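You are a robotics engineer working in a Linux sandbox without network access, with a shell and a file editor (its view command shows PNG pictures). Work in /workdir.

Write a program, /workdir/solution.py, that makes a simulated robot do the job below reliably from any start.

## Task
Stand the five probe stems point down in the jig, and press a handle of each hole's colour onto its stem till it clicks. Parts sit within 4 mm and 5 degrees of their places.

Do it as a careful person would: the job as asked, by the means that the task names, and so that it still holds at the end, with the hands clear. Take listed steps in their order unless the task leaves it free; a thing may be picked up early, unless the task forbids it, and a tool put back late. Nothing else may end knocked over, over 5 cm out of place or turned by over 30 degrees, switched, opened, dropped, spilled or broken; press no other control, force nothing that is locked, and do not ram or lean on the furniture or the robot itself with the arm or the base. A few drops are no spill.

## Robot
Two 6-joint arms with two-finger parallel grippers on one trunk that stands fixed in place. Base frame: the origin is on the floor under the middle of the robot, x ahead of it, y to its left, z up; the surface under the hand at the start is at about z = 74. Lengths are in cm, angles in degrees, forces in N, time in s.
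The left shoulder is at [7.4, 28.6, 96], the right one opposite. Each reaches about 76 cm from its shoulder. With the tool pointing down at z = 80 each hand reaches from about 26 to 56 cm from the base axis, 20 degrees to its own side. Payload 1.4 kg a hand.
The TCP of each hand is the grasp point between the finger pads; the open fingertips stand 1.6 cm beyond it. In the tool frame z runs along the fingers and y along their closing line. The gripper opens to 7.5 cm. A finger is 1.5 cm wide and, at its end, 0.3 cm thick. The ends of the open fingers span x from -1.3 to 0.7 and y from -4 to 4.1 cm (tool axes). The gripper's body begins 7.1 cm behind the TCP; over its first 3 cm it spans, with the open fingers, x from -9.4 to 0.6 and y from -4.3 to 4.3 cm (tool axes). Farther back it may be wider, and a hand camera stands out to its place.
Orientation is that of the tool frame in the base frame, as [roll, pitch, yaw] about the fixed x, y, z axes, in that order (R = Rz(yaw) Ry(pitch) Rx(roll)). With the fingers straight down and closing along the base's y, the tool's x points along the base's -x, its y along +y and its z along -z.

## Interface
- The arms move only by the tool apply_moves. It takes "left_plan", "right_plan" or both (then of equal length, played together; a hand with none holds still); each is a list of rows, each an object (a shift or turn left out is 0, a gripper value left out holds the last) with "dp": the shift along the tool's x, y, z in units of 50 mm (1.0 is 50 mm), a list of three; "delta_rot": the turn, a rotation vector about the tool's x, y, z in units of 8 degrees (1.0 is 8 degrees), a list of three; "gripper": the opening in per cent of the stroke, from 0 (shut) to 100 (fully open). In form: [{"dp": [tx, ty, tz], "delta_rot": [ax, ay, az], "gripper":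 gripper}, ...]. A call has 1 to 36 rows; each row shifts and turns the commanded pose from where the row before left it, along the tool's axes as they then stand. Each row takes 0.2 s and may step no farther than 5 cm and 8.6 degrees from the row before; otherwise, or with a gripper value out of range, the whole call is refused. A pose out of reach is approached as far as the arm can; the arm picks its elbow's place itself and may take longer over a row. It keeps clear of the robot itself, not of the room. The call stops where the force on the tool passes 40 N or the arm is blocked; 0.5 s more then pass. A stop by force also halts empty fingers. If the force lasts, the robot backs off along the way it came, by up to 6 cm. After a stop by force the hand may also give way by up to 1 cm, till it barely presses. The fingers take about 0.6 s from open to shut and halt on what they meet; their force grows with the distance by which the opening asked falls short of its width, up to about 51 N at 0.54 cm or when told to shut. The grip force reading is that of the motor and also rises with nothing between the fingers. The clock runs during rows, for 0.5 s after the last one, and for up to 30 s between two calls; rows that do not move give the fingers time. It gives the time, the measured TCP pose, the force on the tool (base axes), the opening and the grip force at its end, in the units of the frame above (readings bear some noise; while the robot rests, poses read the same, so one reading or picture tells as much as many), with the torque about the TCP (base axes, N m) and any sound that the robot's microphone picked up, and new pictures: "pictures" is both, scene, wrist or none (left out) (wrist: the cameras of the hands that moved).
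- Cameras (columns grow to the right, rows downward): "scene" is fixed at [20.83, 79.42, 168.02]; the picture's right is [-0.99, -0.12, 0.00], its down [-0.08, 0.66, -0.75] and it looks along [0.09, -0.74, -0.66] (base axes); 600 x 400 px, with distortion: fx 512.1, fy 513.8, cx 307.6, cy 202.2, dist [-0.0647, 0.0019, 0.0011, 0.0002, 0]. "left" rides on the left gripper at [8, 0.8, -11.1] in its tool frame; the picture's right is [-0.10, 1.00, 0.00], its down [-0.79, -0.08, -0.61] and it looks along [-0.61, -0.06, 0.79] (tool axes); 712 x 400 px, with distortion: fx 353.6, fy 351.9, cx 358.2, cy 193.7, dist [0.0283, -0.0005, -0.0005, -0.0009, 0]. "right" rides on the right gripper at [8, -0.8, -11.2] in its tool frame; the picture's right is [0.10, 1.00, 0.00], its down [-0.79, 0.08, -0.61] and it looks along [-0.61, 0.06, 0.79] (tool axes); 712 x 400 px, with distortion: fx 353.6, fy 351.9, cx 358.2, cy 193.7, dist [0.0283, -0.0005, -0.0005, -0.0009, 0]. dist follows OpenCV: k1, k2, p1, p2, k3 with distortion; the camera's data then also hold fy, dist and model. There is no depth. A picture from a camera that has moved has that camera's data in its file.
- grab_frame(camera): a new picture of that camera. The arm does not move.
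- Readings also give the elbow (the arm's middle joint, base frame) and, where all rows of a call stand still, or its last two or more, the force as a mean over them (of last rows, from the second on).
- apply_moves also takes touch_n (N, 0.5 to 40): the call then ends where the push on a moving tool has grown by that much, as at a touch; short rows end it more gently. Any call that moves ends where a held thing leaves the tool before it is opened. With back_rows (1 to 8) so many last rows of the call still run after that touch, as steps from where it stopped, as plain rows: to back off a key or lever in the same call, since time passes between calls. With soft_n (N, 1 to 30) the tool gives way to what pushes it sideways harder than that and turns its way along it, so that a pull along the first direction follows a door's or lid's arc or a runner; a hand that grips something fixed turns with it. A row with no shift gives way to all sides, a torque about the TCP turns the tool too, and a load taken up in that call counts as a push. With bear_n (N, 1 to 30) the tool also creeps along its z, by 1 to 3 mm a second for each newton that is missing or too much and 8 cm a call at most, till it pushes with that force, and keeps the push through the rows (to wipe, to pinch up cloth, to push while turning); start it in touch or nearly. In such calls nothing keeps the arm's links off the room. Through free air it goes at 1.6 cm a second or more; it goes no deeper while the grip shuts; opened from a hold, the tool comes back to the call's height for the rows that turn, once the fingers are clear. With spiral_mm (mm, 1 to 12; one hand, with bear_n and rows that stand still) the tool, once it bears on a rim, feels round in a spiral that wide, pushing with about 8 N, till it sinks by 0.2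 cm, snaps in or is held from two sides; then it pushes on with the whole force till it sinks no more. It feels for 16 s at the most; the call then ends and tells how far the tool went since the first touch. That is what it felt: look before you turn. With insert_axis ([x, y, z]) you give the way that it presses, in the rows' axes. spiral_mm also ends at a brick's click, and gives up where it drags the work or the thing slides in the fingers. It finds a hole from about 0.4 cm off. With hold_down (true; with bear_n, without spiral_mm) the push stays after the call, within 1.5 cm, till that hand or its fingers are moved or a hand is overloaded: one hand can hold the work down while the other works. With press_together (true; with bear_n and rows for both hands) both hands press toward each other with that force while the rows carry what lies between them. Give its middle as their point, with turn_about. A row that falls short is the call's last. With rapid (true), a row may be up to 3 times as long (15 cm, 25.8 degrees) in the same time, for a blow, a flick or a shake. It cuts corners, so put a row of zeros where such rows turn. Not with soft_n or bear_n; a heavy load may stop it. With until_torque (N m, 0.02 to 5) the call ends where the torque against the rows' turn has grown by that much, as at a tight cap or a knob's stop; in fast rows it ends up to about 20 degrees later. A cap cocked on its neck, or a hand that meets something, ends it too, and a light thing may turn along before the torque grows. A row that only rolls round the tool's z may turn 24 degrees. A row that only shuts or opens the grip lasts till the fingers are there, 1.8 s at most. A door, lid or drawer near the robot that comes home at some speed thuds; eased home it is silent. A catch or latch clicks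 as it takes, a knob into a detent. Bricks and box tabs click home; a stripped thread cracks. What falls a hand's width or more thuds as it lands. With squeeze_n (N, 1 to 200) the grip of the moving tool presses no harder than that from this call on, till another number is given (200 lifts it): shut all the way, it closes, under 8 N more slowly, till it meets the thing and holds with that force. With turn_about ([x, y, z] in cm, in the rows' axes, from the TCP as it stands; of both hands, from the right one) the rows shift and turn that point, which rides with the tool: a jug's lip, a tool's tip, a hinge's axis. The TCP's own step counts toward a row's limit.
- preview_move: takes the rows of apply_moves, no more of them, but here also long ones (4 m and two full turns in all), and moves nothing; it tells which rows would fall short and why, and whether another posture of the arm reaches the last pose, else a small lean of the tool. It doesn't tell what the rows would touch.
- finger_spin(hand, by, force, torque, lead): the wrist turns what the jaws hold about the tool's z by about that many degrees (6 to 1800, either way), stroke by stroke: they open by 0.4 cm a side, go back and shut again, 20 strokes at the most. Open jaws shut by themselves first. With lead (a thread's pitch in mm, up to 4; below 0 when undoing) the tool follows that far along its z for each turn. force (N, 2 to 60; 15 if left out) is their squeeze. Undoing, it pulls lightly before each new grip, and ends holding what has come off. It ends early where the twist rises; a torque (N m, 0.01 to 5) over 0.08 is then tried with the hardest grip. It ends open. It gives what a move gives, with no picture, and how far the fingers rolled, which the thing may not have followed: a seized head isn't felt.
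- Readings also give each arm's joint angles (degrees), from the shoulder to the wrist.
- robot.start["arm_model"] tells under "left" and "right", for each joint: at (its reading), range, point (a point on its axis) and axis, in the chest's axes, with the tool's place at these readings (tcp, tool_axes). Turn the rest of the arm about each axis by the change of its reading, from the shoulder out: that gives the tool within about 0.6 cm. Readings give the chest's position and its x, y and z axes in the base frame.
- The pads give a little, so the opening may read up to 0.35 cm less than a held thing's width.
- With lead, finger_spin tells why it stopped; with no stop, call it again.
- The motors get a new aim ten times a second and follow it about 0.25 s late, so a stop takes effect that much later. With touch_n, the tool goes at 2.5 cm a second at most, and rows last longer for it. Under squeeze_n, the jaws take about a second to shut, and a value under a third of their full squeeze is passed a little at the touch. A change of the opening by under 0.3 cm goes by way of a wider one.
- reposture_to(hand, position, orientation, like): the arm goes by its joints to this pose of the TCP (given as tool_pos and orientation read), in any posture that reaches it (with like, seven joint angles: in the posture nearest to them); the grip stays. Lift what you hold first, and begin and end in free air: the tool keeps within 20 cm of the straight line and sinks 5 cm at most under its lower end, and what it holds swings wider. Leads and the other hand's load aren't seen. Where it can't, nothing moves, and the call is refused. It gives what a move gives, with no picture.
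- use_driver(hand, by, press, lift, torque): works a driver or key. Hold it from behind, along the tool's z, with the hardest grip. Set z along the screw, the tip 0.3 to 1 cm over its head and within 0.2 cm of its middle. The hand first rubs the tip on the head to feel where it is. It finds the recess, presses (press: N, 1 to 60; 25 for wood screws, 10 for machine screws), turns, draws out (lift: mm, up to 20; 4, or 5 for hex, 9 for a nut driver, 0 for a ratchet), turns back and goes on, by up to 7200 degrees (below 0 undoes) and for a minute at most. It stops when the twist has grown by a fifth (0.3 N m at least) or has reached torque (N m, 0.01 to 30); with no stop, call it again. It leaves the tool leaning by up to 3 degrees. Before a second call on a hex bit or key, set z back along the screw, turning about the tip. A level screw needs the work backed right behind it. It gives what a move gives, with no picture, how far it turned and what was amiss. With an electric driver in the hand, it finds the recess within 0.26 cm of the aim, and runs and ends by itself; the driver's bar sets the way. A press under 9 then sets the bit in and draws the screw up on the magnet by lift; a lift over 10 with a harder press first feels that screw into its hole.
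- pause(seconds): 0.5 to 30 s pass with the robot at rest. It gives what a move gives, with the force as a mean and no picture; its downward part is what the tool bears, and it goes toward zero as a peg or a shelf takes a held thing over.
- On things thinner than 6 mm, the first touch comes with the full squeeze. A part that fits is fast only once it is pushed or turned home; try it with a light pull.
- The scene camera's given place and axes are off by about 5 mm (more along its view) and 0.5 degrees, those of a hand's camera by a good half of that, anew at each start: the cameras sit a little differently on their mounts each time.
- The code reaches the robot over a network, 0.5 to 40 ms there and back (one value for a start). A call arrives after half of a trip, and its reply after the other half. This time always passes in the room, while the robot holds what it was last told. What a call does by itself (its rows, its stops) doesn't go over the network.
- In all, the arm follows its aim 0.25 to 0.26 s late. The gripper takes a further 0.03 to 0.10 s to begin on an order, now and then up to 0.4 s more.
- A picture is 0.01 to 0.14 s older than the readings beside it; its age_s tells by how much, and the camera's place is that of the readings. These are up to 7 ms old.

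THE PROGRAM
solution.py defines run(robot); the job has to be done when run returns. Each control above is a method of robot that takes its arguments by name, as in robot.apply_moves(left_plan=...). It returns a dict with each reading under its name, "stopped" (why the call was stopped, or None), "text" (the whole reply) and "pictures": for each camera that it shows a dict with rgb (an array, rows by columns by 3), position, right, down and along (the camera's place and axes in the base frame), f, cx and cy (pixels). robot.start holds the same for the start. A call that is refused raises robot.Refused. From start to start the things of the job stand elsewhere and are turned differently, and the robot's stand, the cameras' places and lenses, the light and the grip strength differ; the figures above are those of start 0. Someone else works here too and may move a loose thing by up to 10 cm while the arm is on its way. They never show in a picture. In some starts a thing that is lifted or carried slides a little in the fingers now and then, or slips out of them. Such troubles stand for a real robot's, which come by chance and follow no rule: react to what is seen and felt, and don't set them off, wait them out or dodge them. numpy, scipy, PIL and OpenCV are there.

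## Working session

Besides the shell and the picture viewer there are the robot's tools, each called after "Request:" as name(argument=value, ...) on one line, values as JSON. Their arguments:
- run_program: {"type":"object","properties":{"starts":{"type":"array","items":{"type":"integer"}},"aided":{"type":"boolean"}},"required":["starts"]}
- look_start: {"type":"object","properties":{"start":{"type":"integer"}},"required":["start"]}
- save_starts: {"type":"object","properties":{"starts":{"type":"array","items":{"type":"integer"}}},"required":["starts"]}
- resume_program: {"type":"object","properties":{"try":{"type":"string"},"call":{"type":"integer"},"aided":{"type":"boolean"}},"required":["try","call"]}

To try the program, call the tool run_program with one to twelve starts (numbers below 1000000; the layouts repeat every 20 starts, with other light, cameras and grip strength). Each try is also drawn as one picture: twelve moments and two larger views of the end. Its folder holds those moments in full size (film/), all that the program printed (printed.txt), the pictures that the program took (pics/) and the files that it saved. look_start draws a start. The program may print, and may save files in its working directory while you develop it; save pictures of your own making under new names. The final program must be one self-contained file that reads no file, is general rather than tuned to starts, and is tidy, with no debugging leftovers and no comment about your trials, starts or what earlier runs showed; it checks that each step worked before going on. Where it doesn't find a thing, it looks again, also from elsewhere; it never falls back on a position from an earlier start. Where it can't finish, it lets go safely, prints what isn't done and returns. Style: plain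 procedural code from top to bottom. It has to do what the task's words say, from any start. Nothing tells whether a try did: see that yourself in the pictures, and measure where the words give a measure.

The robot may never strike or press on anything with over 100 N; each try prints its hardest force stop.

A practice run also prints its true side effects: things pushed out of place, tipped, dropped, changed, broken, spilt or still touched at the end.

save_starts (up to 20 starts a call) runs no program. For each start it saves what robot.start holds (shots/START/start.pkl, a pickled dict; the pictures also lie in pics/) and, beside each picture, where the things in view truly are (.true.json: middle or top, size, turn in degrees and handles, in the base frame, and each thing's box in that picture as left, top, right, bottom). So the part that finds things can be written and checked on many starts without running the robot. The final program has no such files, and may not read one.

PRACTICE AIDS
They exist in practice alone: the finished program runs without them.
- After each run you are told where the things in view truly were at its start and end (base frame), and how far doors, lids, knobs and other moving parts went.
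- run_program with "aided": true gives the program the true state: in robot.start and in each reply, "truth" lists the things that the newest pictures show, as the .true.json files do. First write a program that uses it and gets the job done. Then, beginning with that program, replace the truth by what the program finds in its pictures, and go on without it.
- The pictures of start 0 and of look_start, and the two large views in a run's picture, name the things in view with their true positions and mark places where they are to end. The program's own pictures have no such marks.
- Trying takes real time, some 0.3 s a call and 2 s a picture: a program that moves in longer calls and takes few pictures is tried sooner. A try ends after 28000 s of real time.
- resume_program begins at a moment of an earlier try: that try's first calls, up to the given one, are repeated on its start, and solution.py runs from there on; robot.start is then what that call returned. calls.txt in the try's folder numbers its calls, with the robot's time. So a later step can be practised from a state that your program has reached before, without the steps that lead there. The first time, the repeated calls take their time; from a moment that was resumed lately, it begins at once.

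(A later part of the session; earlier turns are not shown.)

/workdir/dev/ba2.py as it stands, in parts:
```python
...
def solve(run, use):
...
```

```bash
cd /workdir; mkdir -p src; cat > src/a_head.py <<'EOF'
"""Stand five probe stems in the jig and press the matching handle onto each.

Lengths are in cm, angles in degrees. The arms first calibrate themselves on the jig's rings;
every part is then placed by comparing it with its seat in the hand cameras' pictures.
"""
import cv2
import numpy as np
from scipy.spatial.transform import Rotation

UP = np.array([0.0, 0.0, 1.0])
SIDE = {'right': 1, 'left': -1}
OTHER = {'right': 'left', 'left': 'right'}
COLOURS = ('red', 'yellow', 'green', 'blue', 'black')

# The arm: link lengths, joint ranges, play in the gears and the tucked-in posture.
SHOULDER, UPPER_ARM, FOREARM, ELBOW_BEND, WRIST, HAND, CRANK = 2.0, 26.4, 25.23, 13.75, 7.4, 16.62, 4.42
JOINT_RANGE = np.array([[-148, -30, 30, -88, 2, -118], [173, 118, 172, 88, 178, 118]], float)
PLAY = np.array([0.13, 0.05, 0.0, 0.06, 0.08, 0.06])
TUCKED = np.array([8.0, -17.0, 115.0, 82.0, 90.0, 0.0])

# What is calibrated for each arm: six joint offsets, the sag of four joints, the camera's mount.
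CAL_USUAL = np.array([0] * 6 + [0.6, 0.4, 0.8, 2.0] + [0] * 6, float)
CAL_SPREAD = np.array([1.5, 1, 1, 2, 2, 2.5] + [0.3, 0.3, 0.4, 0.6] + [0.3] * 6)

# The parts.
TABLE_Z, JIG_Z, HOLE_PITCH, RING_RADII = 74.0, 79.4, 4.8, (0.72, 1.28)
STEM_LENGTH, STEM_RADIUS, TANG_LENGTH, STEM_REST_Z = 19.9, 0.2, 2.1, 76.6
HANDLE_LENGTH, HANDLE_RADIUS, HANDLE_REST_Z = 6.6, 0.9, 75.7

# Boxes that the arms keep out of, around the jig's middle: (back, right, front, left, top).
KEEP_OUT = np.array([[-30, -45, 60, 80, 77], [-2.5, -14.5, 2.5, 14.5, JIG_Z], [-6, 21, 4, 70, 85],
                     [7, -45, 60, 80, 82], [11, -45, 60, 80, 92], [15, -45, 60, 80, 102], [-20, -99, 60, -42.5, 126]])

arms = {}
world = {}


class Stuck(Exception):
    """A step could not be done."""

EOF
cat > src/b_kin.py <<'EOF'

# ---------------------------------------------------------------- geometry

def unit(v):
    v = np.asarray(v, float)
    return v / np.linalg.norm(v, axis=-1, keepdims=True)


def heading(degrees):
    a = np.radians(degrees)
    return np.stack([np.cos(a), np.sin(a), 0 * a], -1)


def mix(a, b, degrees):
    """Direction a turned towards the perpendicular direction b."""
    t = np.radians(degrees)[..., None]
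    return np.cos(t) * a + np.sin(t) * b


def turn(rotvec):
    return Rotation.from_rotvec(rotvec, degrees=True).as_matrix()


def turn_vector(R):
    return Rotation.from_matrix(R).as_rotvec(degrees=True)


def frame(z, x):
    z = unit(z)
    x = unit(x - z * np.sum(x * z, -1, keepdims=True))
    return np.stack([x, np.cross(z, x), z], -1)


def chain(hand, q):
    """TCP, tool axes, joint places and joint axes for joint angles q (any leading shape)."""
    s = SIDE[hand]
    ahead = heading(s * q[..., 0])
    across = np.cross(UP, ahead)
    pitch = q[..., 1] + q[..., 2] + q[..., 3]
    shoulder = np.array([6, -30 * s, 96]) + SHOULDER * ahead
    elbow = shoulder + UPPER_ARM * mix(UP, ahead, q[..., 1])
    wrist = elbow + FOREARM * mix(UP, ahead, q[..., 1] + q[..., 2] - ELBOW_BEND)
    cross = wrist + WRIST * mix(UP, ahead, pitch)
    z = mix(mix(UP, ahead, pitch), across, s * (90 - q[..., 4]))
    under = mix(UP, ahead, pitch + 90)
    x = mix(under, np.cross(z, under), s * q[..., 5])
    return (cross + HAND * z + CRANK * x, np.stack([x, np.cross(z, x), z], -1),
            np.stack([shoulder, elbow, wrist, cross], -2), np.stack([across, across, across, s * under], -2))


def fk(hand, q):
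    return chain(hand, q)[:2]


def ik(hand, p, R):
    """Joint angles for a tool pose; NaN where it lies too far away."""
    s = SIDE[hand]
    x, z = R[..., 0], R[..., 2]
    cross = p - HAND * z - CRANK * x - [6, -30 * s, 96]
    swing = np.degrees(np.arctan2(cross[..., 1], cross[..., 0]))
    ahead = heading(swing)
    pitch = (np.degrees(np.arctan2(np.sum(z * ahead, -1), z[..., 2])) + 45) % 360 - 45
    yaw = np.degrees(np.arcsin(np.clip(np.sum(z * np.cross(UP, ahead), -1), -1, 1)))
    under = mix(UP, ahead, pitch + 90)
    roll = np.degrees(np.arctan2(np.sum(np.cross(under, x) * z, -1), np.sum(under * x, -1)))
    wrist = cross - WRIST * mix(UP, ahead, pitch)
    out, high = np.sum(wrist * ahead, -1) - SHOULDER, wrist[..., 2]
    cos = (out ** 2 + high ** 2 - UPPER_ARM ** 2 - FOREARM ** 2) / (2 * UPPER_ARM * FOREARM)
    bend = np.arccos(np.where(abs(cos) < 1, cos, np.nan))
    lift = np.degrees(np.arctan2(out, high) - np.arctan2(FOREARM * np.sin(bend), UPPER_ARM + FOREARM * np.cos(bend)))
    elbow = np.degrees(bend) + ELBOW_BEND
    return np.stack([s * swing, lift, elbow, pitch - lift - elbow, 90 - s * yaw, s * roll], -1)


def joint_margin(q):
    return np.nan_to_num(np.minimum(q - JOINT_RANGE[0], JOINT_RANGE[1] - q).min(-1), nan=-99)


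def joint_error(hand, q, cal):
    """How far the links stand from the motors' readings: fixed offsets and sag under the hand's weight."""
    p, R, places, axes = chain(hand, q)
    lever = (p + R @ [-CRANK, 0, -12])[..., None, :] - places
    load = -np.cross(axes, lever)[..., 2] / 30
    sag = cal[..., 6:10] * load
    return cal[..., :6] + np.pad(sag, [(0, 0)] * (sag.ndim - 1) + [(1, 1)])


def motor_angles(hand, p, R):
    """The readings at which the tool truly has this pose."""
    links = ik(hand, np.asarray(p, float), R)
    return links - joint_error(hand, links - arms[hand]['cal'][:6], arms[hand]['cal'])


def link_angles(hand, q):
    return q + joint_error(hand, q, arms[hand]['cal'])


def tool_pose(hand):
    """Where the tool truly is."""
    arm = arms[hand]
    return fk(hand, link_angles(hand, arm['q']) + arm['play'])


def balls(hand, q):
    """Balls (centres, radii) that cover the arm, the hand and what it holds."""
    arm = arms[hand]
    p, R, places, axes = chain(hand, link_angles(hand, q))
    half = arm['gap'] / 2
    own = [(x, s * (half + y), z, r) for s in (1, -1) for x, y, z, r in
           ((-0.3, 0.1, 0.6, 1.1), (-0.8, 0.5, -2, 1.6), (-1, 1, -5, 2), (-4, 0.5, -4.5, 2), (-1.3, 1, -8, 2.3), (-7.4, 0.5, -8.3, 2.2))]
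    own += [(-1.5, 2.3, -8.7, 2.3), (-1.5, -2.3, -8.7, 2.3), (-7.3, 2.3, -8.7, 2.3), (-7.3, -2.3, -8.7, 2.3),
            (-CRANK, 0, -12.5, 3.4), (-CRANK, 0, -17, 3.6), (3.5, 0, -11.7, 1.5), (8.6, 0, -12, 2.0)]
    if arm['holds']:
        part = arm['holds']
        own += [(*(part['end'] + k * part['axis']), part['radius'] + 0.2) for k in np.arange(0, part['length'] + 1, 1.6)]
    own = np.array(own)
    elbow, wrist, cross = (places[..., k, :] for k in (1, 2, 3))
    limbs = [elbow + k * (wrist - elbow) for k in (0, 0.25, 0.5, 0.75, 1)] + [cross - SIDE[hand] * 4.5 * axes[..., 3, :]]
    centres = np.concatenate([p[..., None, :] + own[:, :3] @ np.swapaxes(R, -1, -2), np.stack(limbs, -2)], -2)
    return centres, np.r_[own[:, 3], 5, 4, 4, 4, 4.2, 3.6]


def clearance(hand, q, other_q=None):
    """The least distance of the arm from the bench, the standing probes and the other arm."""
    centres, radii = balls(hand, q)
    boxes = KEEP_OUT + np.r_[world['jig'][:2], world['jig'][:2], 0]
    for hole in world['holes']:
        if hole['top']:
            wide = HANDLE_RADIUS + 0.3 if hole['capped'] else 0.5
            boxes = np.vstack([boxes, np.r_[hole['at'][:2] - wide, hole['at'][:2] + wide, hole['top']]])
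    c = centres[..., None, :]
    outside = np.maximum(np.maximum(np.c_[boxes[:, :2], 0 * boxes[:, 0]] - c, c - boxes[:, 2:]), 0)
    room = np.linalg.norm(outside, axis=-1).min(-1)
    others, sizes = balls(OTHER[hand], arms[OTHER[hand]]['q'] if other_q is None else other_q)
    apart = (np.linalg.norm(c - others, axis=-1) - sizes - 1.5).min(-1)
    return np.nan_to_num((np.minimum(room, apart) - radii).min(-1), nan=-99)

EOF
cat > src/c_move.py <<'EOF'

# ---------------------------------------------------------------- moving

def take_readings(reply):
    for hand, arm in arms.items():
        R = Rotation.from_euler('xyz', reply[hand + '_orientation'], degrees=True).as_matrix()
        q = ik(hand, np.array(reply[hand + '_tool_pos'], float), R)
        if np.isnan(q).any():
            q = np.delete(reply[hand + '_joint angles'], 2)
        arm['play'] = np.clip(arm['play'] - (q - arm.get('q', q)), -PLAY, PLAY)
        arm.update(q=q, gap=reply[hand + '_finger_gap'], force=np.array(reply[hand + '_ft_force']))
    return reply


def send(hand, postures, rest=1, gap=None, **options):
    """Play motor angles as rows, one posture a row, with some rows at rest behind them."""
    arm = arms[hand]
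    p, R = fk(hand, np.vstack([arm['aim'], *postures]))
    rows = [{'dp': (R[k].T @ (p[k + 1] - p[k]) / 5).tolist(), 'delta_rot': (turn_vector(R[k].T @ R[k + 1]) / 8).tolist()}
            for k in range(len(postures))] + [{'dp': [0, 0, 0]} for _ in range(rest)]
    if gap is not None:
        rows[0]['gripper'] = float(np.clip(gap / 7.5 * 100, 0, 100))
    for first in range(0, len(rows), 36):
        reply = take_readings(world['robot'].apply_moves(**{hand + '_plan': rows[first:first + 36]}, **options))
        if reply['stopped']:
            arm['aim'] = arm['q']
            return reply
    if len(postures):
        arm['aim'] = postures[-1]
    return reply


def between(hand, start, end, step=3.0):
    """Postures from start to end, close enough together for one row each."""
    p, R = fk(hand, np.linspace(start, end, 21))
    turns = np.linalg.norm(turn_vector(np.swapaxes(R[:-1], 1, 2) @ R[1:]), axis=1)
    longest = max(np.linalg.norm(np.diff(p, axis=0), axis=1).max() / step, turns.max() / (2.4 * step))
    return np.linspace(start, end, int(20 * longest) + 2)[1:]


def route(hand, start, goal):
    """Corners of a free way from one posture to another."""
    def free(a, b):
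        path = np.linspace(a, b, int(abs(b - a).max() / 2.5) + 2)
        from_ends = np.minimum(abs(path - start).max(1) / 8 + at_ends[0], abs(path - goal).max(1) / 8 + at_ends[1])
        return (clearance(hand, path) >= np.minimum(2.0, from_ends - 0.3)).all()

    at_ends = clearance(hand, np.array([start, goal]))
    if free(start, goal):
        return [goal]
    rng = np.random.default_rng(0)
    vias = start + rng.uniform(0, 1, (900, 1)) * (goal - start) + rng.normal(size=(900, 6)) * rng.uniform(3, 30, (900, 1))
    vias = vias[(joint_margin(vias) > 5) & (clearance(hand, vias) > 2.5)]
    vias = vias[np.argsort(np.linalg.norm(vias - start, axis=1) + np.linalg.norm(vias - goal, axis=1))][:150]
    leaving, arriving = [], []
    for via in vias:
        out, home = free(start, via), free(via, goal)
        if out and home:
            return [via, goal]
        leaving += [via] * int(out)
        arriving += [via] * int(home)
    for first in leaving[:10]:
        for second in arriving[:10]:
            if free(first, second):
                return [first, second, goal]
    raise Stuck('no free way for the %s arm' % hand)


def travel(hand, goal, gap=None, checked=True):
    """Go to a posture through free air."""
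    arm = arms[hand]
    for _ in range(3):
        corners = [arm['aim']] + (route(hand, arm['q'], goal) if checked else [goal])
        reply = send(hand, np.vstack([between(hand, a, b) for a, b in zip(corners, corners[1:])]), 2, gap)
        if abs(arm['q'] - goal).max() < 4 and not reply['stopped']:
            return
        arm['aim'] = send(hand, [], 3) and arm['q']
    raise Stuck('the %s arm does not get where it is sent' % hand)


def glide(hand, p, R, step=1.0, rest=1, **options):
    """Go straight to a true pose, keeping the lead that the command has over the soft arm."""
    arm = arms[hand]
    p0, R0 = tool_pose(hand)
    spin = turn_vector(R0.T @ R)
    n = int(max(np.linalg.norm(p - p0) / step, np.linalg.norm(spin) / (2 * step))) + 1
    share = np.arange(1, n + 1)[:, None] / n
    path = motor_angles(hand, p0 + share * (p - p0), R0 @ turn(share * spin))
    lead = np.clip(arm['aim'] - arm['q'], -2, 2) - arm['play']
    if joint_margin(path + lead).min() < 0:
        raise Stuck('a pose is out of reach of the %s arm' % hand)
    first = between(hand, arm['aim'], path[0] + lead)
    return send(hand, np.vstack([first, path[1:] + lead]), rest, **options)


def settle(hand, p, R, within=0.1, point=np.zeros(3), tries=10):
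    """Bring the tool to a true pose, nudging the command till a point of the tool is near enough."""
    for _ in range(tries):
        p0, R0 = tool_pose(hand)
        miss = (p + R @ point - p0 - R0 @ point) * [1, 1, 0.6]
        if np.linalg.norm(miss) < within and np.linalg.norm(turn_vector(R0.T @ R)) < 0.5 + 4 * within:
            return True
        if glide(hand, p, R)['stopped']:
            break
    return False


def set_gap(hand, gap, **options):
    return send(hand, [], 3, gap, **options)

EOF
cat > src/d_cam.py <<'EOF'

# ---------------------------------------------------------------- cameras

def camera_pose(shot, cal):
    """The true place and axes of a hand camera for one calibration or a stack of them."""
    hand, q = shot['hand'], shot['q']
    p0, R0 = fk(hand, q)
    p, R = fk(hand, q + shot['play'] + joint_error(hand, q, cal))
    mount = R0.T @ (shot['read_at'] - p0) + cal[..., 10:13]
    return p + (R @ mount[..., None])[..., 0], R @ turn(cal[..., 13:16]) @ R0.T @ shot['read_axes']


def look(hand):
    """A picture from a hand's camera, with the camera's true pose and a mask of what the hand leaves free."""
    picture = take_readings(world['robot'].grab_frame(camera=hand))['pictures'][hand]
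    arm = arms[hand]
    shot = {'hand': hand, 'q': arm['q'], 'play': arm['play'], 'gap': arm['gap'], 'rgb': picture['rgb'].astype(np.float32),
            'focal': np.array([picture['f'], picture['fy']]), 'centre': np.array([picture['cx'], picture['cy']]),
            'dist': np.array(picture['dist'], float), 'read_at': np.array(picture['position'], float),
            'read_axes': np.column_stack([picture['right'], picture['down'], picture['along']])}
    shot['at'], shot['axes'] = camera_pose(shot, arm['cal'])
    shot['free'] = np.ones(shot['rgb'].shape[:2], np.uint8)
    p, R = tool_pose(hand)
    half = arm['gap'] / 2
    finger = np.array([(0.8, 0, 1.7), (0.8, 0.4, 1.7), (-1.3, 0, 1.7), (0.9, 2.9, -6.5), (0.9, 0, -7.1), (-9.4, 0, -7.1), (0.9, 2.9, -8.5)])
    body = np.array([(0.9, y, z) for y in (-5.2, 5.2) for z in (-6.7, -9)])
    for corners in ((finger + [0, half, 0]), (finger + [0, half, 0]) * [1, -1, 1], body):
        cv2.fillConvexPoly(shot['free'], cv2.convexHull(project(shot, p + corners @ R.T).round().astype(np.int32)), 0)
    shot['free'] = cv2.erode(shot['free'], np.ones((7, 7), np.uint8), borderValue=0).astype(np.float32)
    return shot


def project(shot, points, pose=None):
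    at, axes = pose or (shot['at'], shot['axes'])
    c = (points - at) @ axes
    x, y = (np.clip(c[..., k] / np.maximum(c[..., 2], 0.1), -2, 2) for k in (0, 1))
    k1, k2, p1, p2, k3 = shot['dist']
    r2 = x * x + y * y
    radial = 1 + r2 * (k1 + r2 * (k2 + r2 * k3))
    bent = [x * radial + 2 * p1 * x * y + p2 * (r2 + 2 * x * x), y * radial + 2 * p2 * x * y + p1 * (r2 + 2 * y * y)]
    return np.stack(bent, -1) * shot['focal'] + shot['centre']


def sample(shot, points):
    """Colours at a grid of points in space, and whether the camera sees them past its own hand."""
    uv = project(shot, points).astype(np.float32)
    flat = uv.reshape(-1, uv.shape[-2], 2)
    colours = cv2.remap(shot['rgb'], flat, None, cv2.INTER_LINEAR, borderMode=cv2.BORDER_REPLICATE)
    seen = cv2.remap(shot['free'], flat, None, cv2.INTER_NEAREST)
    return colours.reshape(points.shape), seen.reshape(points.shape[:-1]) > 0


def plan_grid(middle, half_x, half_y, cell):
    """Points of a level grid, by x and y."""
    x, y = np.meshgrid(np.arange(-half_x, half_x + cell / 2, cell), np.arange(-half_y, half_y + cell / 2, cell), indexing='ij')
    return np.stack([x, y, 0 * x], -1) + middle


def peaks(score, least, apart):
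    """Indices of the local maxima of a map, best first."""
    found = np.argwhere((score >= cv2.dilate(score, np.ones((apart, apart), np.uint8))) & (score > least))
    return found[np.argsort(-score[tuple(found.T)])]


def vertex(before, top, after):
    """Offset of a parabola's top from the middle one of three samples."""
    return np.clip((after - before) / (2 * np.maximum(2 * top - before - after, 1e-6)), -1, 1)


def viewing_poses(hand, target, headings, dips, distances, rolls=(0,), aside=20):
    """Reachable, free postures in which the camera sees the target `aside` degrees off the fingers' direction."""
    choice = np.stack(np.meshgrid(headings, dips, distances, rolls, indexing='ij'), -1).reshape(-1, 4).astype(float)
    sight = mix(heading(choice[:, 0]), -UP, choice[:, 1])
    below = mix(heading(choice[:, 0]), -UP, choice[:, 1] + 90)
    below = mix(below, np.cross(sight, below), choice[:, 3])
    R = frame(mix(sight, below, np.float64(aside)), below)
    q = motor_angles(hand, target - choice[:, 2:3] * sight - R @ [8, 0, -11.1], R)
    good = joint_margin(q) > 5
    good[good] = clearance(hand, q[good]) > 2.5
    return q[good], choice[good]

EOF
cat > src/e_cal.py <<'EOF'

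# ---------------------------------------------------------------- the jig and the calibration

def colour_name(rgb):
    """Name of a colour given as a share of white."""
    if np.ptp(rgb) < 0.13:
        return 'black'
    hue = np.degrees(np.arctan2(np.sqrt(3) * (rgb[1] - rgb[2]), 2 * rgb[0] - rgb[1] - rgb[2]))
    return COLOURS[int(np.argmin(abs((hue - np.array([0, 47, 135, 215]) + 180) % 360 - 180)))]


def find_rings(shot, middle, half_x, half_y):
    """Coloured rings at the height of the jig's top, as (colour, place)."""
    cell = 0.08
    grid = plan_grid(np.r_[middle[:2], JIG_Z], half_x, half_y, cell)
    view, seen = sample(shot, grid)
    radius = np.linalg.norm(plan_grid(np.zeros(3), 1.6, 1.6, cell), axis=-1)
    window = ((radius > 0.55) & (radius < 1.6)).astype(np.float32)
    band = np.clip(0.5 + np.minimum(radius - RING_RADII[0], RING_RADII[1] - radius) / 0.2, 0, 1)
    pattern = (window * (np.average(band, weights=window) - band)).astype(np.float32)
    low = view.min(-1) / 255
    spread = cv2.filter2D(low * low, -1, window) - cv2.filter2D(low, -1, window) ** 2 / window.sum()
    score = cv2.filter2D(low, -1, pattern) / np.linalg.norm(pattern) / np.sqrt(np.maximum(spread, 0) + 0.02 ** 2 * window.sum())
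    whole = cv2.erode(seen.astype(np.uint8), (radius < 1.55).astype(np.uint8), borderValue=0) > 0
    whole[:21], whole[-21:], whole[:, :21], whole[:, -21:] = False, False, False, False
    rings = []
    for i, j in peaks(score, 0.6, 21):
        if whole[i, j]:
            patch = view[i - 20:i + 21, j - 20:j + 21]
            white = np.median(patch[(radius > 1.45) & (radius < 1.7)], axis=0)
            shift = [vertex(*score[i - 1:i + 2, j]), vertex(*score[i, j - 1:j + 2]), 0]
            rings.append((colour_name(np.median(patch[band > 0.9], axis=0) / np.maximum(white, 1)), grid[i, j] + cell * np.array(shift)))
    return rings


def find_jig():
    """Look over the bench till five rings of different colours show in an even row."""
    for hand, x, y in (('right', 50, -5), ('right', 55, -12), ('right', 45, 2), ('left', 50, 0), ('left', 55, 12), ('right', 45, -20)):
        sight = unit([0.62, -0.05 * SIDE[hand], -0.78])
        R = frame(mix(sight, np.cross(np.cross(UP, sight), sight), np.float64(20)), -heading(0.0))
        goal = motor_angles(hand, np.array([x, y, JIG_Z]) - 36 * sight - R @ [8, 0, -11.1], R)
        if joint_margin(goal) < 2:
            continue
        travel(hand, goal, checked=False)
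        shot = look(hand)
        rings = find_rings(shot, np.array([x, y]), 16, 32)
        for _, first in rings:
            for _, last in rings:
                if abs(np.linalg.norm(last - first) / (4 * HOLE_PITCH) - 1) < 0.15 and last[1] > first[1]:
                    row = [min(rings, key=lambda ring: np.linalg.norm(ring[1] - at)) for at in np.linspace(first, last, 5)]
                    even = np.linalg.norm(np.array([at for _, at in row]) - np.linspace(first, last, 5), axis=1).max() < 0.6
                    if even and sorted(name for name, _ in row) == sorted(COLOURS):
                        world['jig'] = np.r_[(first + last) / 2, np.degrees(np.arctan2(*(last - first)[1::-1]))]
                        world['holes'] = [{'colour': name, 'at': at, 'top': None, 'capped': False} for name, at in row]
                        note_rings(shot, row)
                        return hand
        travel(hand, TUCKED, checked=False)
    raise Stuck('the jig is not to be seen')


def hole_places(jig):
    return jig[..., None, :3] + HOLE_PITCH * np.arange(-2, 3)[:, None] * heading(jig[..., None, 3])


def note_rings(shot, rings):
    """Keep those rings of a picture that fit the jig as a group, and calibrate anew."""
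    index = {hole['colour']: k for k, hole in enumerate(world['holes'])}
    off = np.array([at - world['holes'][index[name]]['at'] for name, at in rings]).reshape(-1, 3)
    apart = np.linalg.norm(off[:, None] - off, axis=-1)
    if len(rings) > 1:
        group = apart[np.argmax((apart < 1.6).sum(1))] < 1.6
        chosen = {index[name]: at for (name, at), good in list(zip(rings, group))[::-1] if good}
        if len(chosen) > 1:
            record = {key: value for key, value in shot.items() if key not in ('rgb', 'free')}
            world['sightings'].append((record, list(chosen), project(shot, np.array(list(chosen.values())))))
            calibrate()


def calibrate():
    """Fit both arms' errors and the jig's place to all sightings of the rings."""
    n = len(CAL_USUAL)
    usual = np.r_[CAL_USUAL, CAL_USUAL, world['jig'][:2], JIG_Z, world['jig'][3]]
    spread = np.r_[CAL_SPREAD, CAL_SPREAD, 10, 10, 0.08, 20]
    x = np.r_[arms['right']['cal'], arms['left']['cal'], world['jig']]
    nudges = np.vstack([np.zeros(n + 4), 1e-3 * np.eye(n + 4)])
    for round_ in range(4):
        H, g = np.diag(spread ** -2.0), (usual - x) / spread ** 2
        for shot, which, pixels in world['sightings']:
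            used = np.r_[np.arange(n) + n * (shot['hand'] == 'left'), 2 * n:2 * n + 4]
            trial = x[used] + nudges
            at, axes = camera_pose(shot, trial[:, :n])
            uv = project(shot, hole_places(trial[:, n:])[:, which], (at[:, None], axes)).reshape(len(trial), -1)
            J, miss = (uv[1:] - uv[0]).T / 1e-3, pixels.ravel() - uv[0]
            weight = np.linalg.inv(0.06 ** 2 * J[:, :6] @ J[:, :6].T + 0.2 ** 2 * np.eye(len(miss)))
            if round_ > 1:
                weight /= 1 + miss @ weight @ miss / (4 * len(miss))
            H[np.ix_(used, used)] += J.T @ weight @ J
            g[used] += J.T @ weight @ miss
        x = x + np.linalg.solve(H, g)
    arms['right']['cal'], arms['left']['cal'], world['jig'] = x[:n], x[n:2 * n], x[2 * n:]
    for hole, at in zip(world['holes'], hole_places(world['jig'])):
        hole['at'] = at


def survey_jig(hand, count=12):
    """Show the rings to a hand's camera from postures as unlike each other as can be."""
    headings = -SIDE[hand] * np.arange(-90, 51, 14)
    options = np.vstack([viewing_poses(hand, hole['at'], headings, (30, 42, 55, 68, 80), (20, 26, 33), np.arange(-90, 91, 30))[0]
                         for hole in world['holes'][1:4]])
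    options = options[(clearance(hand, options) > 4.5) & (abs(options[:, 4] - 90) < 55)]
    if len(options) < count:
        raise Stuck('the %s hand cannot look at the jig' % hand)
    chosen = [options[np.argmin(np.linalg.norm(options - np.median(options, axis=0), axis=1))]]
    while len(chosen) < count:
        unlike = np.linalg.norm((options[:, None] - np.array(chosen)) * [1.5, 1.5, 1, 1, 1.3, 0.6], axis=-1).min(1)
        chosen.append(options[np.argmax(unlike)])
    goal = chosen.pop(0)
    while goal is not None:
        travel(hand, goal)
        shot = look(hand)
        note_rings(shot, find_rings(shot, world['jig'], 9, 18))
        goal = chosen.pop(int(np.argmin([abs(q - goal).max() for q in chosen]))) if chosen else None
    if sum(shot['hand'] == hand for shot, _, _ in world['sightings']) < count // 2:
        raise Stuck('the %s camera sees too little of the jig' % hand)


def begin(robot):
    """Tuck the arms in, find the jig and calibrate both arms on it."""
    world.update(robot=robot, holes=[], sightings=[])
    for hand in SIDE:
        arms[hand] = {'cal': CAL_USUAL.copy(), 'play': np.zeros(6), 'holds': None}
    take_readings(robot.start)
    for hand in ('left', 'right'):
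        arms[hand]['aim'] = arms[hand]['q']
        travel(hand, np.r_[arms[hand]['q'][0], TUCKED[1:]], 7.5, checked=False)
        travel(hand, TUCKED, checked=False)
    first = find_jig()
    for hand in (first, OTHER[first]):
        survey_jig(hand)
        travel(hand, TUCKED)

EOF
cat > dev/rec.py <<'EOF'

import pickle, time
np.set_printoptions(precision=2, suppress=True, linewidth=200)
LOG = []
_look = look
def look(hand):
    s = _look(hand)
    LOG.append(dict(s, rgb=s['rgb'].astype(np.uint8), free=s['free'].astype(np.uint8), truth=world.get('truth'), n=world.get('n'), tool={h: tool_pose(h) for h in SIDE},
                    holds={h: (dict(arms[h]['holds']) if arms[h]['holds'] else None) for h in SIDE}))
    s['id'] = len(LOG) - 1
    return s
_take = take_readings
def take_readings(reply):
    if reply.get('truth'): world['truth'] = reply['truth']
    world['t'] = reply['t']; world['n'] = world.get('n', -1) + 1; world['reply'] = reply
    if reply.get('stopped'): print('   STOP', world['n'], reply['stopped'])
    for line in reply['text'].split('\n'):
        if 'sound' in line or 'heard' in line: print('   SOUND', world['n'], line)
    return _take(reply)
def dump():
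    pickle.dump(dict(log=LOG, arms=arms, world={k: v for k, v in world.items() if k not in ('robot', 'reply')}), open('log.pkl', 'wb'))
EOF
cat > dev/e4.py <<'EOF'
def run(robot):
    try:
        t0=time.process_time()
        begin(robot)
        print('cpu',time.process_time()-t0,'t',world['t'],'jig',world['jig'],[h['colour'] for h in world['holes']])
        for h in SIDE: print(h,arms[h]['cal'])
        print([ (s['hand'][0],len(w),round(float(np.abs(project(s,hole_places(world['jig'])[w],camera_pose(s,arms[s['hand']]['cal']))-px).max()),1)) for s,w,px in world['sightings']])
        for hand,dy in (('right',-12),('left',12)):
          for hd in (0,40):
            tgt=np.array([world['jig'][0]-15,world['jig'][1]+dy,76])
            q,c=viewing_poses(hand,tgt,np.arange(-60,61,10)+hd*SIDE[hand],(55,65,75),(30,34),(0,),aside=33)
            k=np.argmin(abs(c[:,0]-hd*SIDE[hand])+abs(c[:,1]-70)); print(c[k])
            travel(hand,q[k]); look(hand)
          travel(hand,TUCKED)
    finally:
        dump()
EOF
cat src/[a-e]_*.py dev/rec.py dev/e4.py > solution.py
cat > dev/t7.py <<'EOF'
exec(open('solution.py').read())
for h in SIDE: arms[h]={'cal':CAL_USUAL.copy(),'play':np.zeros(6),'holds':None,'gap':7.5,'q':TUCKED}
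print(fk('right',TUCKED)); q=np.array([[30,20,90,50,70,20.],[10,10,100,-20,120,-50]])
for h in SIDE: print(ik(h,*fk(h,q)), joint_error(h,q,CAL_USUAL))
for hand, x, y in (('right', 50, -5), ('right', 55, -12), ('right', 45, 2), ('left', 50, 0), ('left', 55, 12), ('right', 45, -20)):
        sight = unit([0.62, -0.05 * SIDE[hand], -0.78])
        R = frame(mix(sight, np.cross(np.cross(UP, sight), sight), np.float64(20)), -heading(0.0))
        goal = motor_angles(hand, np.array([x, y, JIG_Z]) - 36 * sight - R @ [8, 0, -11.1], R); print(goal,fk(hand,goal)[0],R[:,2])
EOF
python3 dev/t7.py
```

```text
(array([ 20.82, -27.92,  99.75]), array([[-0.99, -0.14,  0.  ],
       [-0.14,  0.99,  0.  ],
       [-0.  ,  0.  , -1.  ]]))
[[ 30.  20.  90.  50.  70.  20.]
 [ 10.  10. 100. -20. 120. -50.]] [[0.   0.76 0.39 0.11 0.1  0.  ]
 [0.   0.82 0.49 0.3  0.   0.  ]]
[[ 30.  20.  90.  50.  70.  20.]
 [ 10.  10. 100. -20. 120. -50.]] [[0.   0.76 0.39 0.11 0.1  0.  ]
 [0.   0.82 0.49 0.3  0.   0.  ]]
[ 41.8   25.77  64.65  69.87 108.46  38.29] [ 39.73  -3.41 101.8 ] [ 0.43 -0.03 -0.9 ]
[ 29.7   24.52  66.82  65.6  104.26  26.45] [ 44.74 -10.42 101.82] [ 0.43 -0.03 -0.9 ]
[ 53.38  32.63  53.71  78.02 111.75  50.11] [ 34.71   3.58 101.81] [ 0.43 -0.03 -0.9 ]
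[ 46.63  37.29  46.21  78.35 109.93  43.16] [ 39.71  -1.57 101.88] [ 0.43  0.03 -0.9 ]
[ 29.7   24.52  66.82  65.6  104.26  26.45] [ 44.74  10.42 101.82] [ 0.43  0.03 -0.9 ]
[ 25.64  -4.39 101.76  58.9  102.72  22.59] [ 34.79 -18.4  101.53] [ 0.43 -0.03 -0.9 ]
```

```bash
cd /workdir && ls -la . src dev && cat src/a_head.py src/b_kin.py
```

```text
.:
total 64
drwxr-xr-x  9 agent agent  4096 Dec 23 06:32 .
drwxr-xr-x 22 root  root   4096 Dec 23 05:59 ..
drwxr-xr-x  2 agent agent  4096 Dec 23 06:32 dev
drwxr-xr-x  2 agent agent  4096 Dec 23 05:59 pics
drwxr-xr-x  7 agent agent  4096 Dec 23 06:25 runs
drwxr-xr-x 22 agent agent  4096 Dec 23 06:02 shots
-rw-r--r--  1 agent agent 26435 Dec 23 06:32 solution.py
drwxr-xr-x  2 agent agent  4096 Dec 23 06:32 src
drwxr-xr-x  3 agent agent  4096 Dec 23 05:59 start0
drwxr-xr-x  2 agent agent  4096 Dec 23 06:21 v

dev:
total 49200
drwxr-xr-x 2 agent agent     4096 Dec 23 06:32 .
drwxr-xr-x 9 agent agent     4096 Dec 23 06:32 ..
-rw-r--r-- 1 agent agent     2135 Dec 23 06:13 ba.py
-rw-r--r-- 1 agent agent     5153 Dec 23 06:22 ba2.py
-rw-r--r-- 1 agent agent 50230270 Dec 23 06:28 best0.pkl
-rw-r--r-- 1 agent agent     1237 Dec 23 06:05 e1.py
-rw-r--r-- 1 agent agent     1682 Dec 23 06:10 e2.py
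-rw-r--r-- 1 agent agent     1449 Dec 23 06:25 e3.py
-rw-r--r-- 1 agent agent      860 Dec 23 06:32 e4.py
-rw-r--r-- 1 agent agent     1977 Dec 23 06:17 fit.py
-rw-r--r-- 1 agent agent     3228 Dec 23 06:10 kin.py
-rw-r--r-- 1 agent agent    52985 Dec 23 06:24 lay.pkl
-rw-r--r-- 1 agent agent     1663 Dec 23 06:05 lib0.py
-rw-r--r-- 1 agent agent      941 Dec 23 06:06 mont.py
-rw-r--r-- 1 agent agent     1023 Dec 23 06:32 rec.py
-rw-r--r-- 1 agent agent     2538 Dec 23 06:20 rings.py
-rw-r--r-- 1 agent agent     2956 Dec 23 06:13 sfm.py
-rw-r--r-- 1 agent agent      554 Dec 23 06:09 t1.py
-rw-r--r-- 1 agent agent     1609 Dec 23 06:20 t2.py
-rw-r--r-- 1 agent agent     1671 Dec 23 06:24 t3.py
-rw-r--r-- 1 agent agent     1875 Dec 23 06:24 t4.py
-rw-r--r-- 1 agent agent     2128 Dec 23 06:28 t5.py
-rw-r--r-- 1 agent agent      973 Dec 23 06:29 t6.py
-rw-r--r-- 1 agent agent      704 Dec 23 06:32 t7.py

src:
total 44
drwxr-xr-x 2 agent agent 4096 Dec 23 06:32 .
drwxr-xr-x 9 agent agent 4096 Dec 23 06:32 ..
-rw-r--r-- 1 agent agent 1760 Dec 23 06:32 a_head.py
-rw-r--r-- 1 agent agent 5827 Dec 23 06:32 b_kin.py
-rw-r--r-- 1 agent agent 4969 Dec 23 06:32 c_move.py
-rw-r--r-- 1 agent agent 4317 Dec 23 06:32 d_cam.py
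-rw-r--r-- 1 agent agent 7679 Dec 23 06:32 e_cal.py
"""Stand five probe stems in the jig and press the matching handle onto each.

Lengths are in cm, angles in degrees. The arms first calibrate themselves on the jig's rings;
every part is then placed by comparing it with its seat in the hand cameras' pictures.
"""
import cv2
import numpy as np
from scipy.spatial.transform import Rotation

UP = np.array([0.0, 0.0, 1.0])
SIDE = {'right': 1, 'left': -1}
OTHER = {'right': 'left', 'left': 'right'}
COLOURS = ('red', 'yellow', 'green', 'blue', 'black')

# The arm: link lengths, joint ranges, play in the gears and the tucked-in posture.
SHOULDER, UPPER_ARM, FOREARM, ELBOW_BEND, WRIST, HAND, CRANK = 2.0, 26.4, 25.23, 13.75, 7.4, 16.62, 4.42
JOINT_RANGE = np.array([[-148, -30, 30, -88, 2, -118], [173, 118, 172, 88, 178, 118]], float)
PLAY = np.array([0.13, 0.05, 0.0, 0.06, 0.08, 0.06])
TUCKED = np.array([8.0, -17.0, 115.0, 82.0, 90.0, 0.0])

# What is calibrated for each arm: six joint offsets, the sag of four joints, the camera's mount.
CAL_USUAL = np.array([0] * 6 + [0.6, 0.4, 0.8, 2.0] + [0] * 6, float)
CAL_SPREAD = np.array([1.5, 1, 1, 2, 2, 2.5] + [0.3, 0.3, 0.4, 0.6] + [0.3] * 6)

# The parts.
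TABLE_Z, JIG_Z, HOLE_PITCH, RING_RADII = 74.0, 79.4, 4.8, (0.72, 1.28)
STEM_LENGTH, STEM_RADIUS, TANG_LENGTH, STEM_REST_Z = 19.9, 0.2, 2.1, 76.6
HANDLE_LENGTH, HANDLE_RADIUS, HANDLE_REST_Z = 6.6, 0.9, 75.7

# Boxes that the arms keep out of, around the jig's middle: (back, right, front, left, top).
KEEP_OUT = np.array([[-30, -45, 60, 80, 77], [-2.5, -14.5, 2.5, 14.5, JIG_Z], [-6, 21, 4, 70, 85],
                     [7, -45, 60, 80, 82], [11, -45, 60, 80, 92], [15, -45, 60, 80, 102], [-20, -99, 60, -42.5, 126]])

arms = {}
world = {}


class Stuck(Exception):
    """A step could not be done."""


# ---------------------------------------------------------------- geometry

def unit(v):
    v = np.asarray(v, float)
    return v / np.linalg.norm(v, axis=-1, keepdims=True)


def heading(degrees):
    a = np.radians(degrees)
    return np.stack([np.cos(a), np.sin(a), 0 * a], -1)


def mix(a, b, degrees):
    """Direction a turned towards the perpendicular direction b."""
    t = np.radians(degrees)[..., None]
    return np.cos(t) * a + np.sin(t) * b


def turn(rotvec):
    return Rotation.from_rotvec(rotvec, degrees=True).as_matrix()


def turn_vector(R):
    return Rotation.from_matrix(R).as_rotvec(degrees=True)


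def frame(z, x):
    z = unit(z)
    x = unit(x - z * np.sum(x * z, -1, keepdims=True))
    return np.stack([x, np.cross(z, x), z], -1)


def chain(hand, q):
    """TCP, tool axes, joint places and joint axes for joint angles q (any leading shape)."""
    s = SIDE[hand]
    ahead = heading(s * q[..., 0])
    across = np.cross(UP, ahead)
    pitch = q[..., 1] + q[..., 2] + q[..., 3]
    shoulder = np.array([6, -30 * s, 96]) + SHOULDER * ahead
    elbow = shoulder + UPPER_ARM * mix(UP, ahead, q[..., 1])
    wrist = elbow + FOREARM * mix(UP, ahead, q[..., 1] + q[..., 2] - ELBOW_BEND)
    cross = wrist + WRIST * mix(UP, ahead, pitch)
    z = mix(mix(UP, ahead, pitch), across, s * (90 - q[..., 4]))
    under = mix(UP, ahead, pitch + 90)
    x = mix(under, np.cross(z, under), s * q[..., 5])
    return (cross + HAND * z + CRANK * x, np.stack([x, np.cross(z, x), z], -1),
            np.stack([shoulder, elbow, wrist, cross], -2), np.stack([across, across, across, s * under], -2))


def fk(hand, q):
    return chain(hand, q)[:2]


def ik(hand, p, R):
    """Joint angles for a tool pose; NaN where it lies too far away."""
    s = SIDE[hand]
    x, z = R[..., 0], R[..., 2]
    cross = p - HAND * z - CRANK * x - [6, -30 * s, 96]
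    swing = np.degrees(np.arctan2(cross[..., 1], cross[..., 0]))
    ahead = heading(swing)
    pitch = (np.degrees(np.arctan2(np.sum(z * ahead, -1), z[..., 2])) + 45) % 360 - 45
    yaw = np.degrees(np.arcsin(np.clip(np.sum(z * np.cross(UP, ahead), -1), -1, 1)))
    under = mix(UP, ahead, pitch + 90)
    roll = np.degrees(np.arctan2(np.sum(np.cross(under, x) * z, -1), np.sum(under * x, -1)))
    wrist = cross - WRIST * mix(UP, ahead, pitch)
    out, high = np.sum(wrist * ahead, -1) - SHOULDER, wrist[..., 2]
    cos = (out ** 2 + high ** 2 - UPPER_ARM ** 2 - FOREARM ** 2) / (2 * UPPER_ARM * FOREARM)
    bend = np.arccos(np.where(abs(cos) < 1, cos, np.nan))
    lift = np.degrees(np.arctan2(out, high) - np.arctan2(FOREARM * np.sin(bend), UPPER_ARM + FOREARM * np.cos(bend)))
    elbow = np.degrees(bend) + ELBOW_BEND
    return np.stack([s * swing, lift, elbow, pitch - lift - elbow, 90 - s * yaw, s * roll], -1)


def joint_margin(q):
    return np.nan_to_num(np.minimum(q - JOINT_RANGE[0], JOINT_RANGE[1] - q).min(-1), nan=-99)


def joint_error(hand, q, cal):
    """How far the links stand from the motors' readings: fixed offsets and sag under the hand's weight."""
    p, R, places, axes = chain(hand, q)
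    lever = (p + R @ [-CRANK, 0, -12])[..., None, :] - places
    load = -np.cross(axes, lever)[..., 2] / 30
    sag = cal[..., 6:10] * load
    return cal[..., :6] + np.pad(sag, [(0, 0)] * (sag.ndim - 1) + [(1, 1)])


def motor_angles(hand, p, R):
    """The readings at which the tool truly has this pose."""
    links = ik(hand, np.asarray(p, float), R)
    return links - joint_error(hand, links - arms[hand]['cal'][:6], arms[hand]['cal'])


def link_angles(hand, q):
    return q + joint_error(hand, q, arms[hand]['cal'])


def tool_pose(hand):
    """Where the tool truly is."""
    arm = arms[hand]
    return fk(hand, link_angles(hand, arm['q']) + arm['play'])


def balls(hand, q):
    """Balls (centres, radii) that cover the arm, the hand and what it holds."""
    arm = arms[hand]
    p, R, places, axes = chain(hand, link_angles(hand, q))
    half = arm['gap'] / 2
    own = [(x, s * (half + y), z, r) for s in (1, -1) for x, y, z, r in
           ((-0.3, 0.1, 0.6, 1.1), (-0.8, 0.5, -2, 1.6), (-1, 1, -5, 2), (-4, 0.5, -4.5, 2), (-1.3, 1, -8, 2.3), (-7.4, 0.5, -8.3, 2.2))]
    own += [(-1.5, 2.3, -8.7, 2.3), (-1.5, -2.3, -8.7, 2.3), (-7.3, 2.3, -8.7, 2.3), (-7.3, -2.3, -8.7, 2.3),
            (-CRANK, 0, -12.5, 3.4), (-CRANK, 0, -17, 3.6), (3.5, 0, -11.7, 1.5), (8.6, 0, -12, 2.0)]
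    if arm['holds']:
        part = arm['holds']
        own += [(*(part['end'] + k * part['axis']), part['radius'] + 0.2) for k in np.arange(0, part['length'] + 1, 1.6)]
    own = np.array(own)
    elbow, wrist, cross = (places[..., k, :] for k in (1, 2, 3))
    limbs = [elbow + k * (wrist - elbow) for k in (0, 0.25, 0.5, 0.75, 1)] + [cross - SIDE[hand] * 4.5 * axes[..., 3, :]]
    centres = np.concatenate([p[..., None, :] + own[:, :3] @ np.swapaxes(R, -1, -2), np.stack(limbs, -2)], -2)
    return centres, np.r_[own[:, 3], 5, 4, 4, 4, 4.2, 3.6]


def clearance(hand, q, other_q=None):
    """The least distance of the arm from the bench, the standing probes and the other arm."""
    centres, radii = balls(hand, q)
    boxes = KEEP_OUT + np.r_[world['jig'][:2], world['jig'][:2], 0]
    for hole in world['holes']:
        if hole['top']:
            wide = HANDLE_RADIUS + 0.3 if hole['capped'] else 0.5
            boxes = np.vstack([boxes, np.r_[hole['at'][:2] - wide, hole['at'][:2] + wide, hole['top']]])
    c = centres[..., None, :]
    outside = np.maximum(np.maximum(np.c_[boxes[:, :2], 0 * boxes[:, 0]] - c, c - boxes[:, 2:]), 0)
    room = np.linalg.norm(outside, axis=-1).min(-1)
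    others, sizes = balls(OTHER[hand], arms[OTHER[hand]]['q'] if other_q is None else other_q)
    apart = (np.linalg.norm(c - others, axis=-1) - sizes - 1.5).min(-1)
    return np.nan_to_num((np.minimum(room, apart) - radii).min(-1), nan=-99)
```

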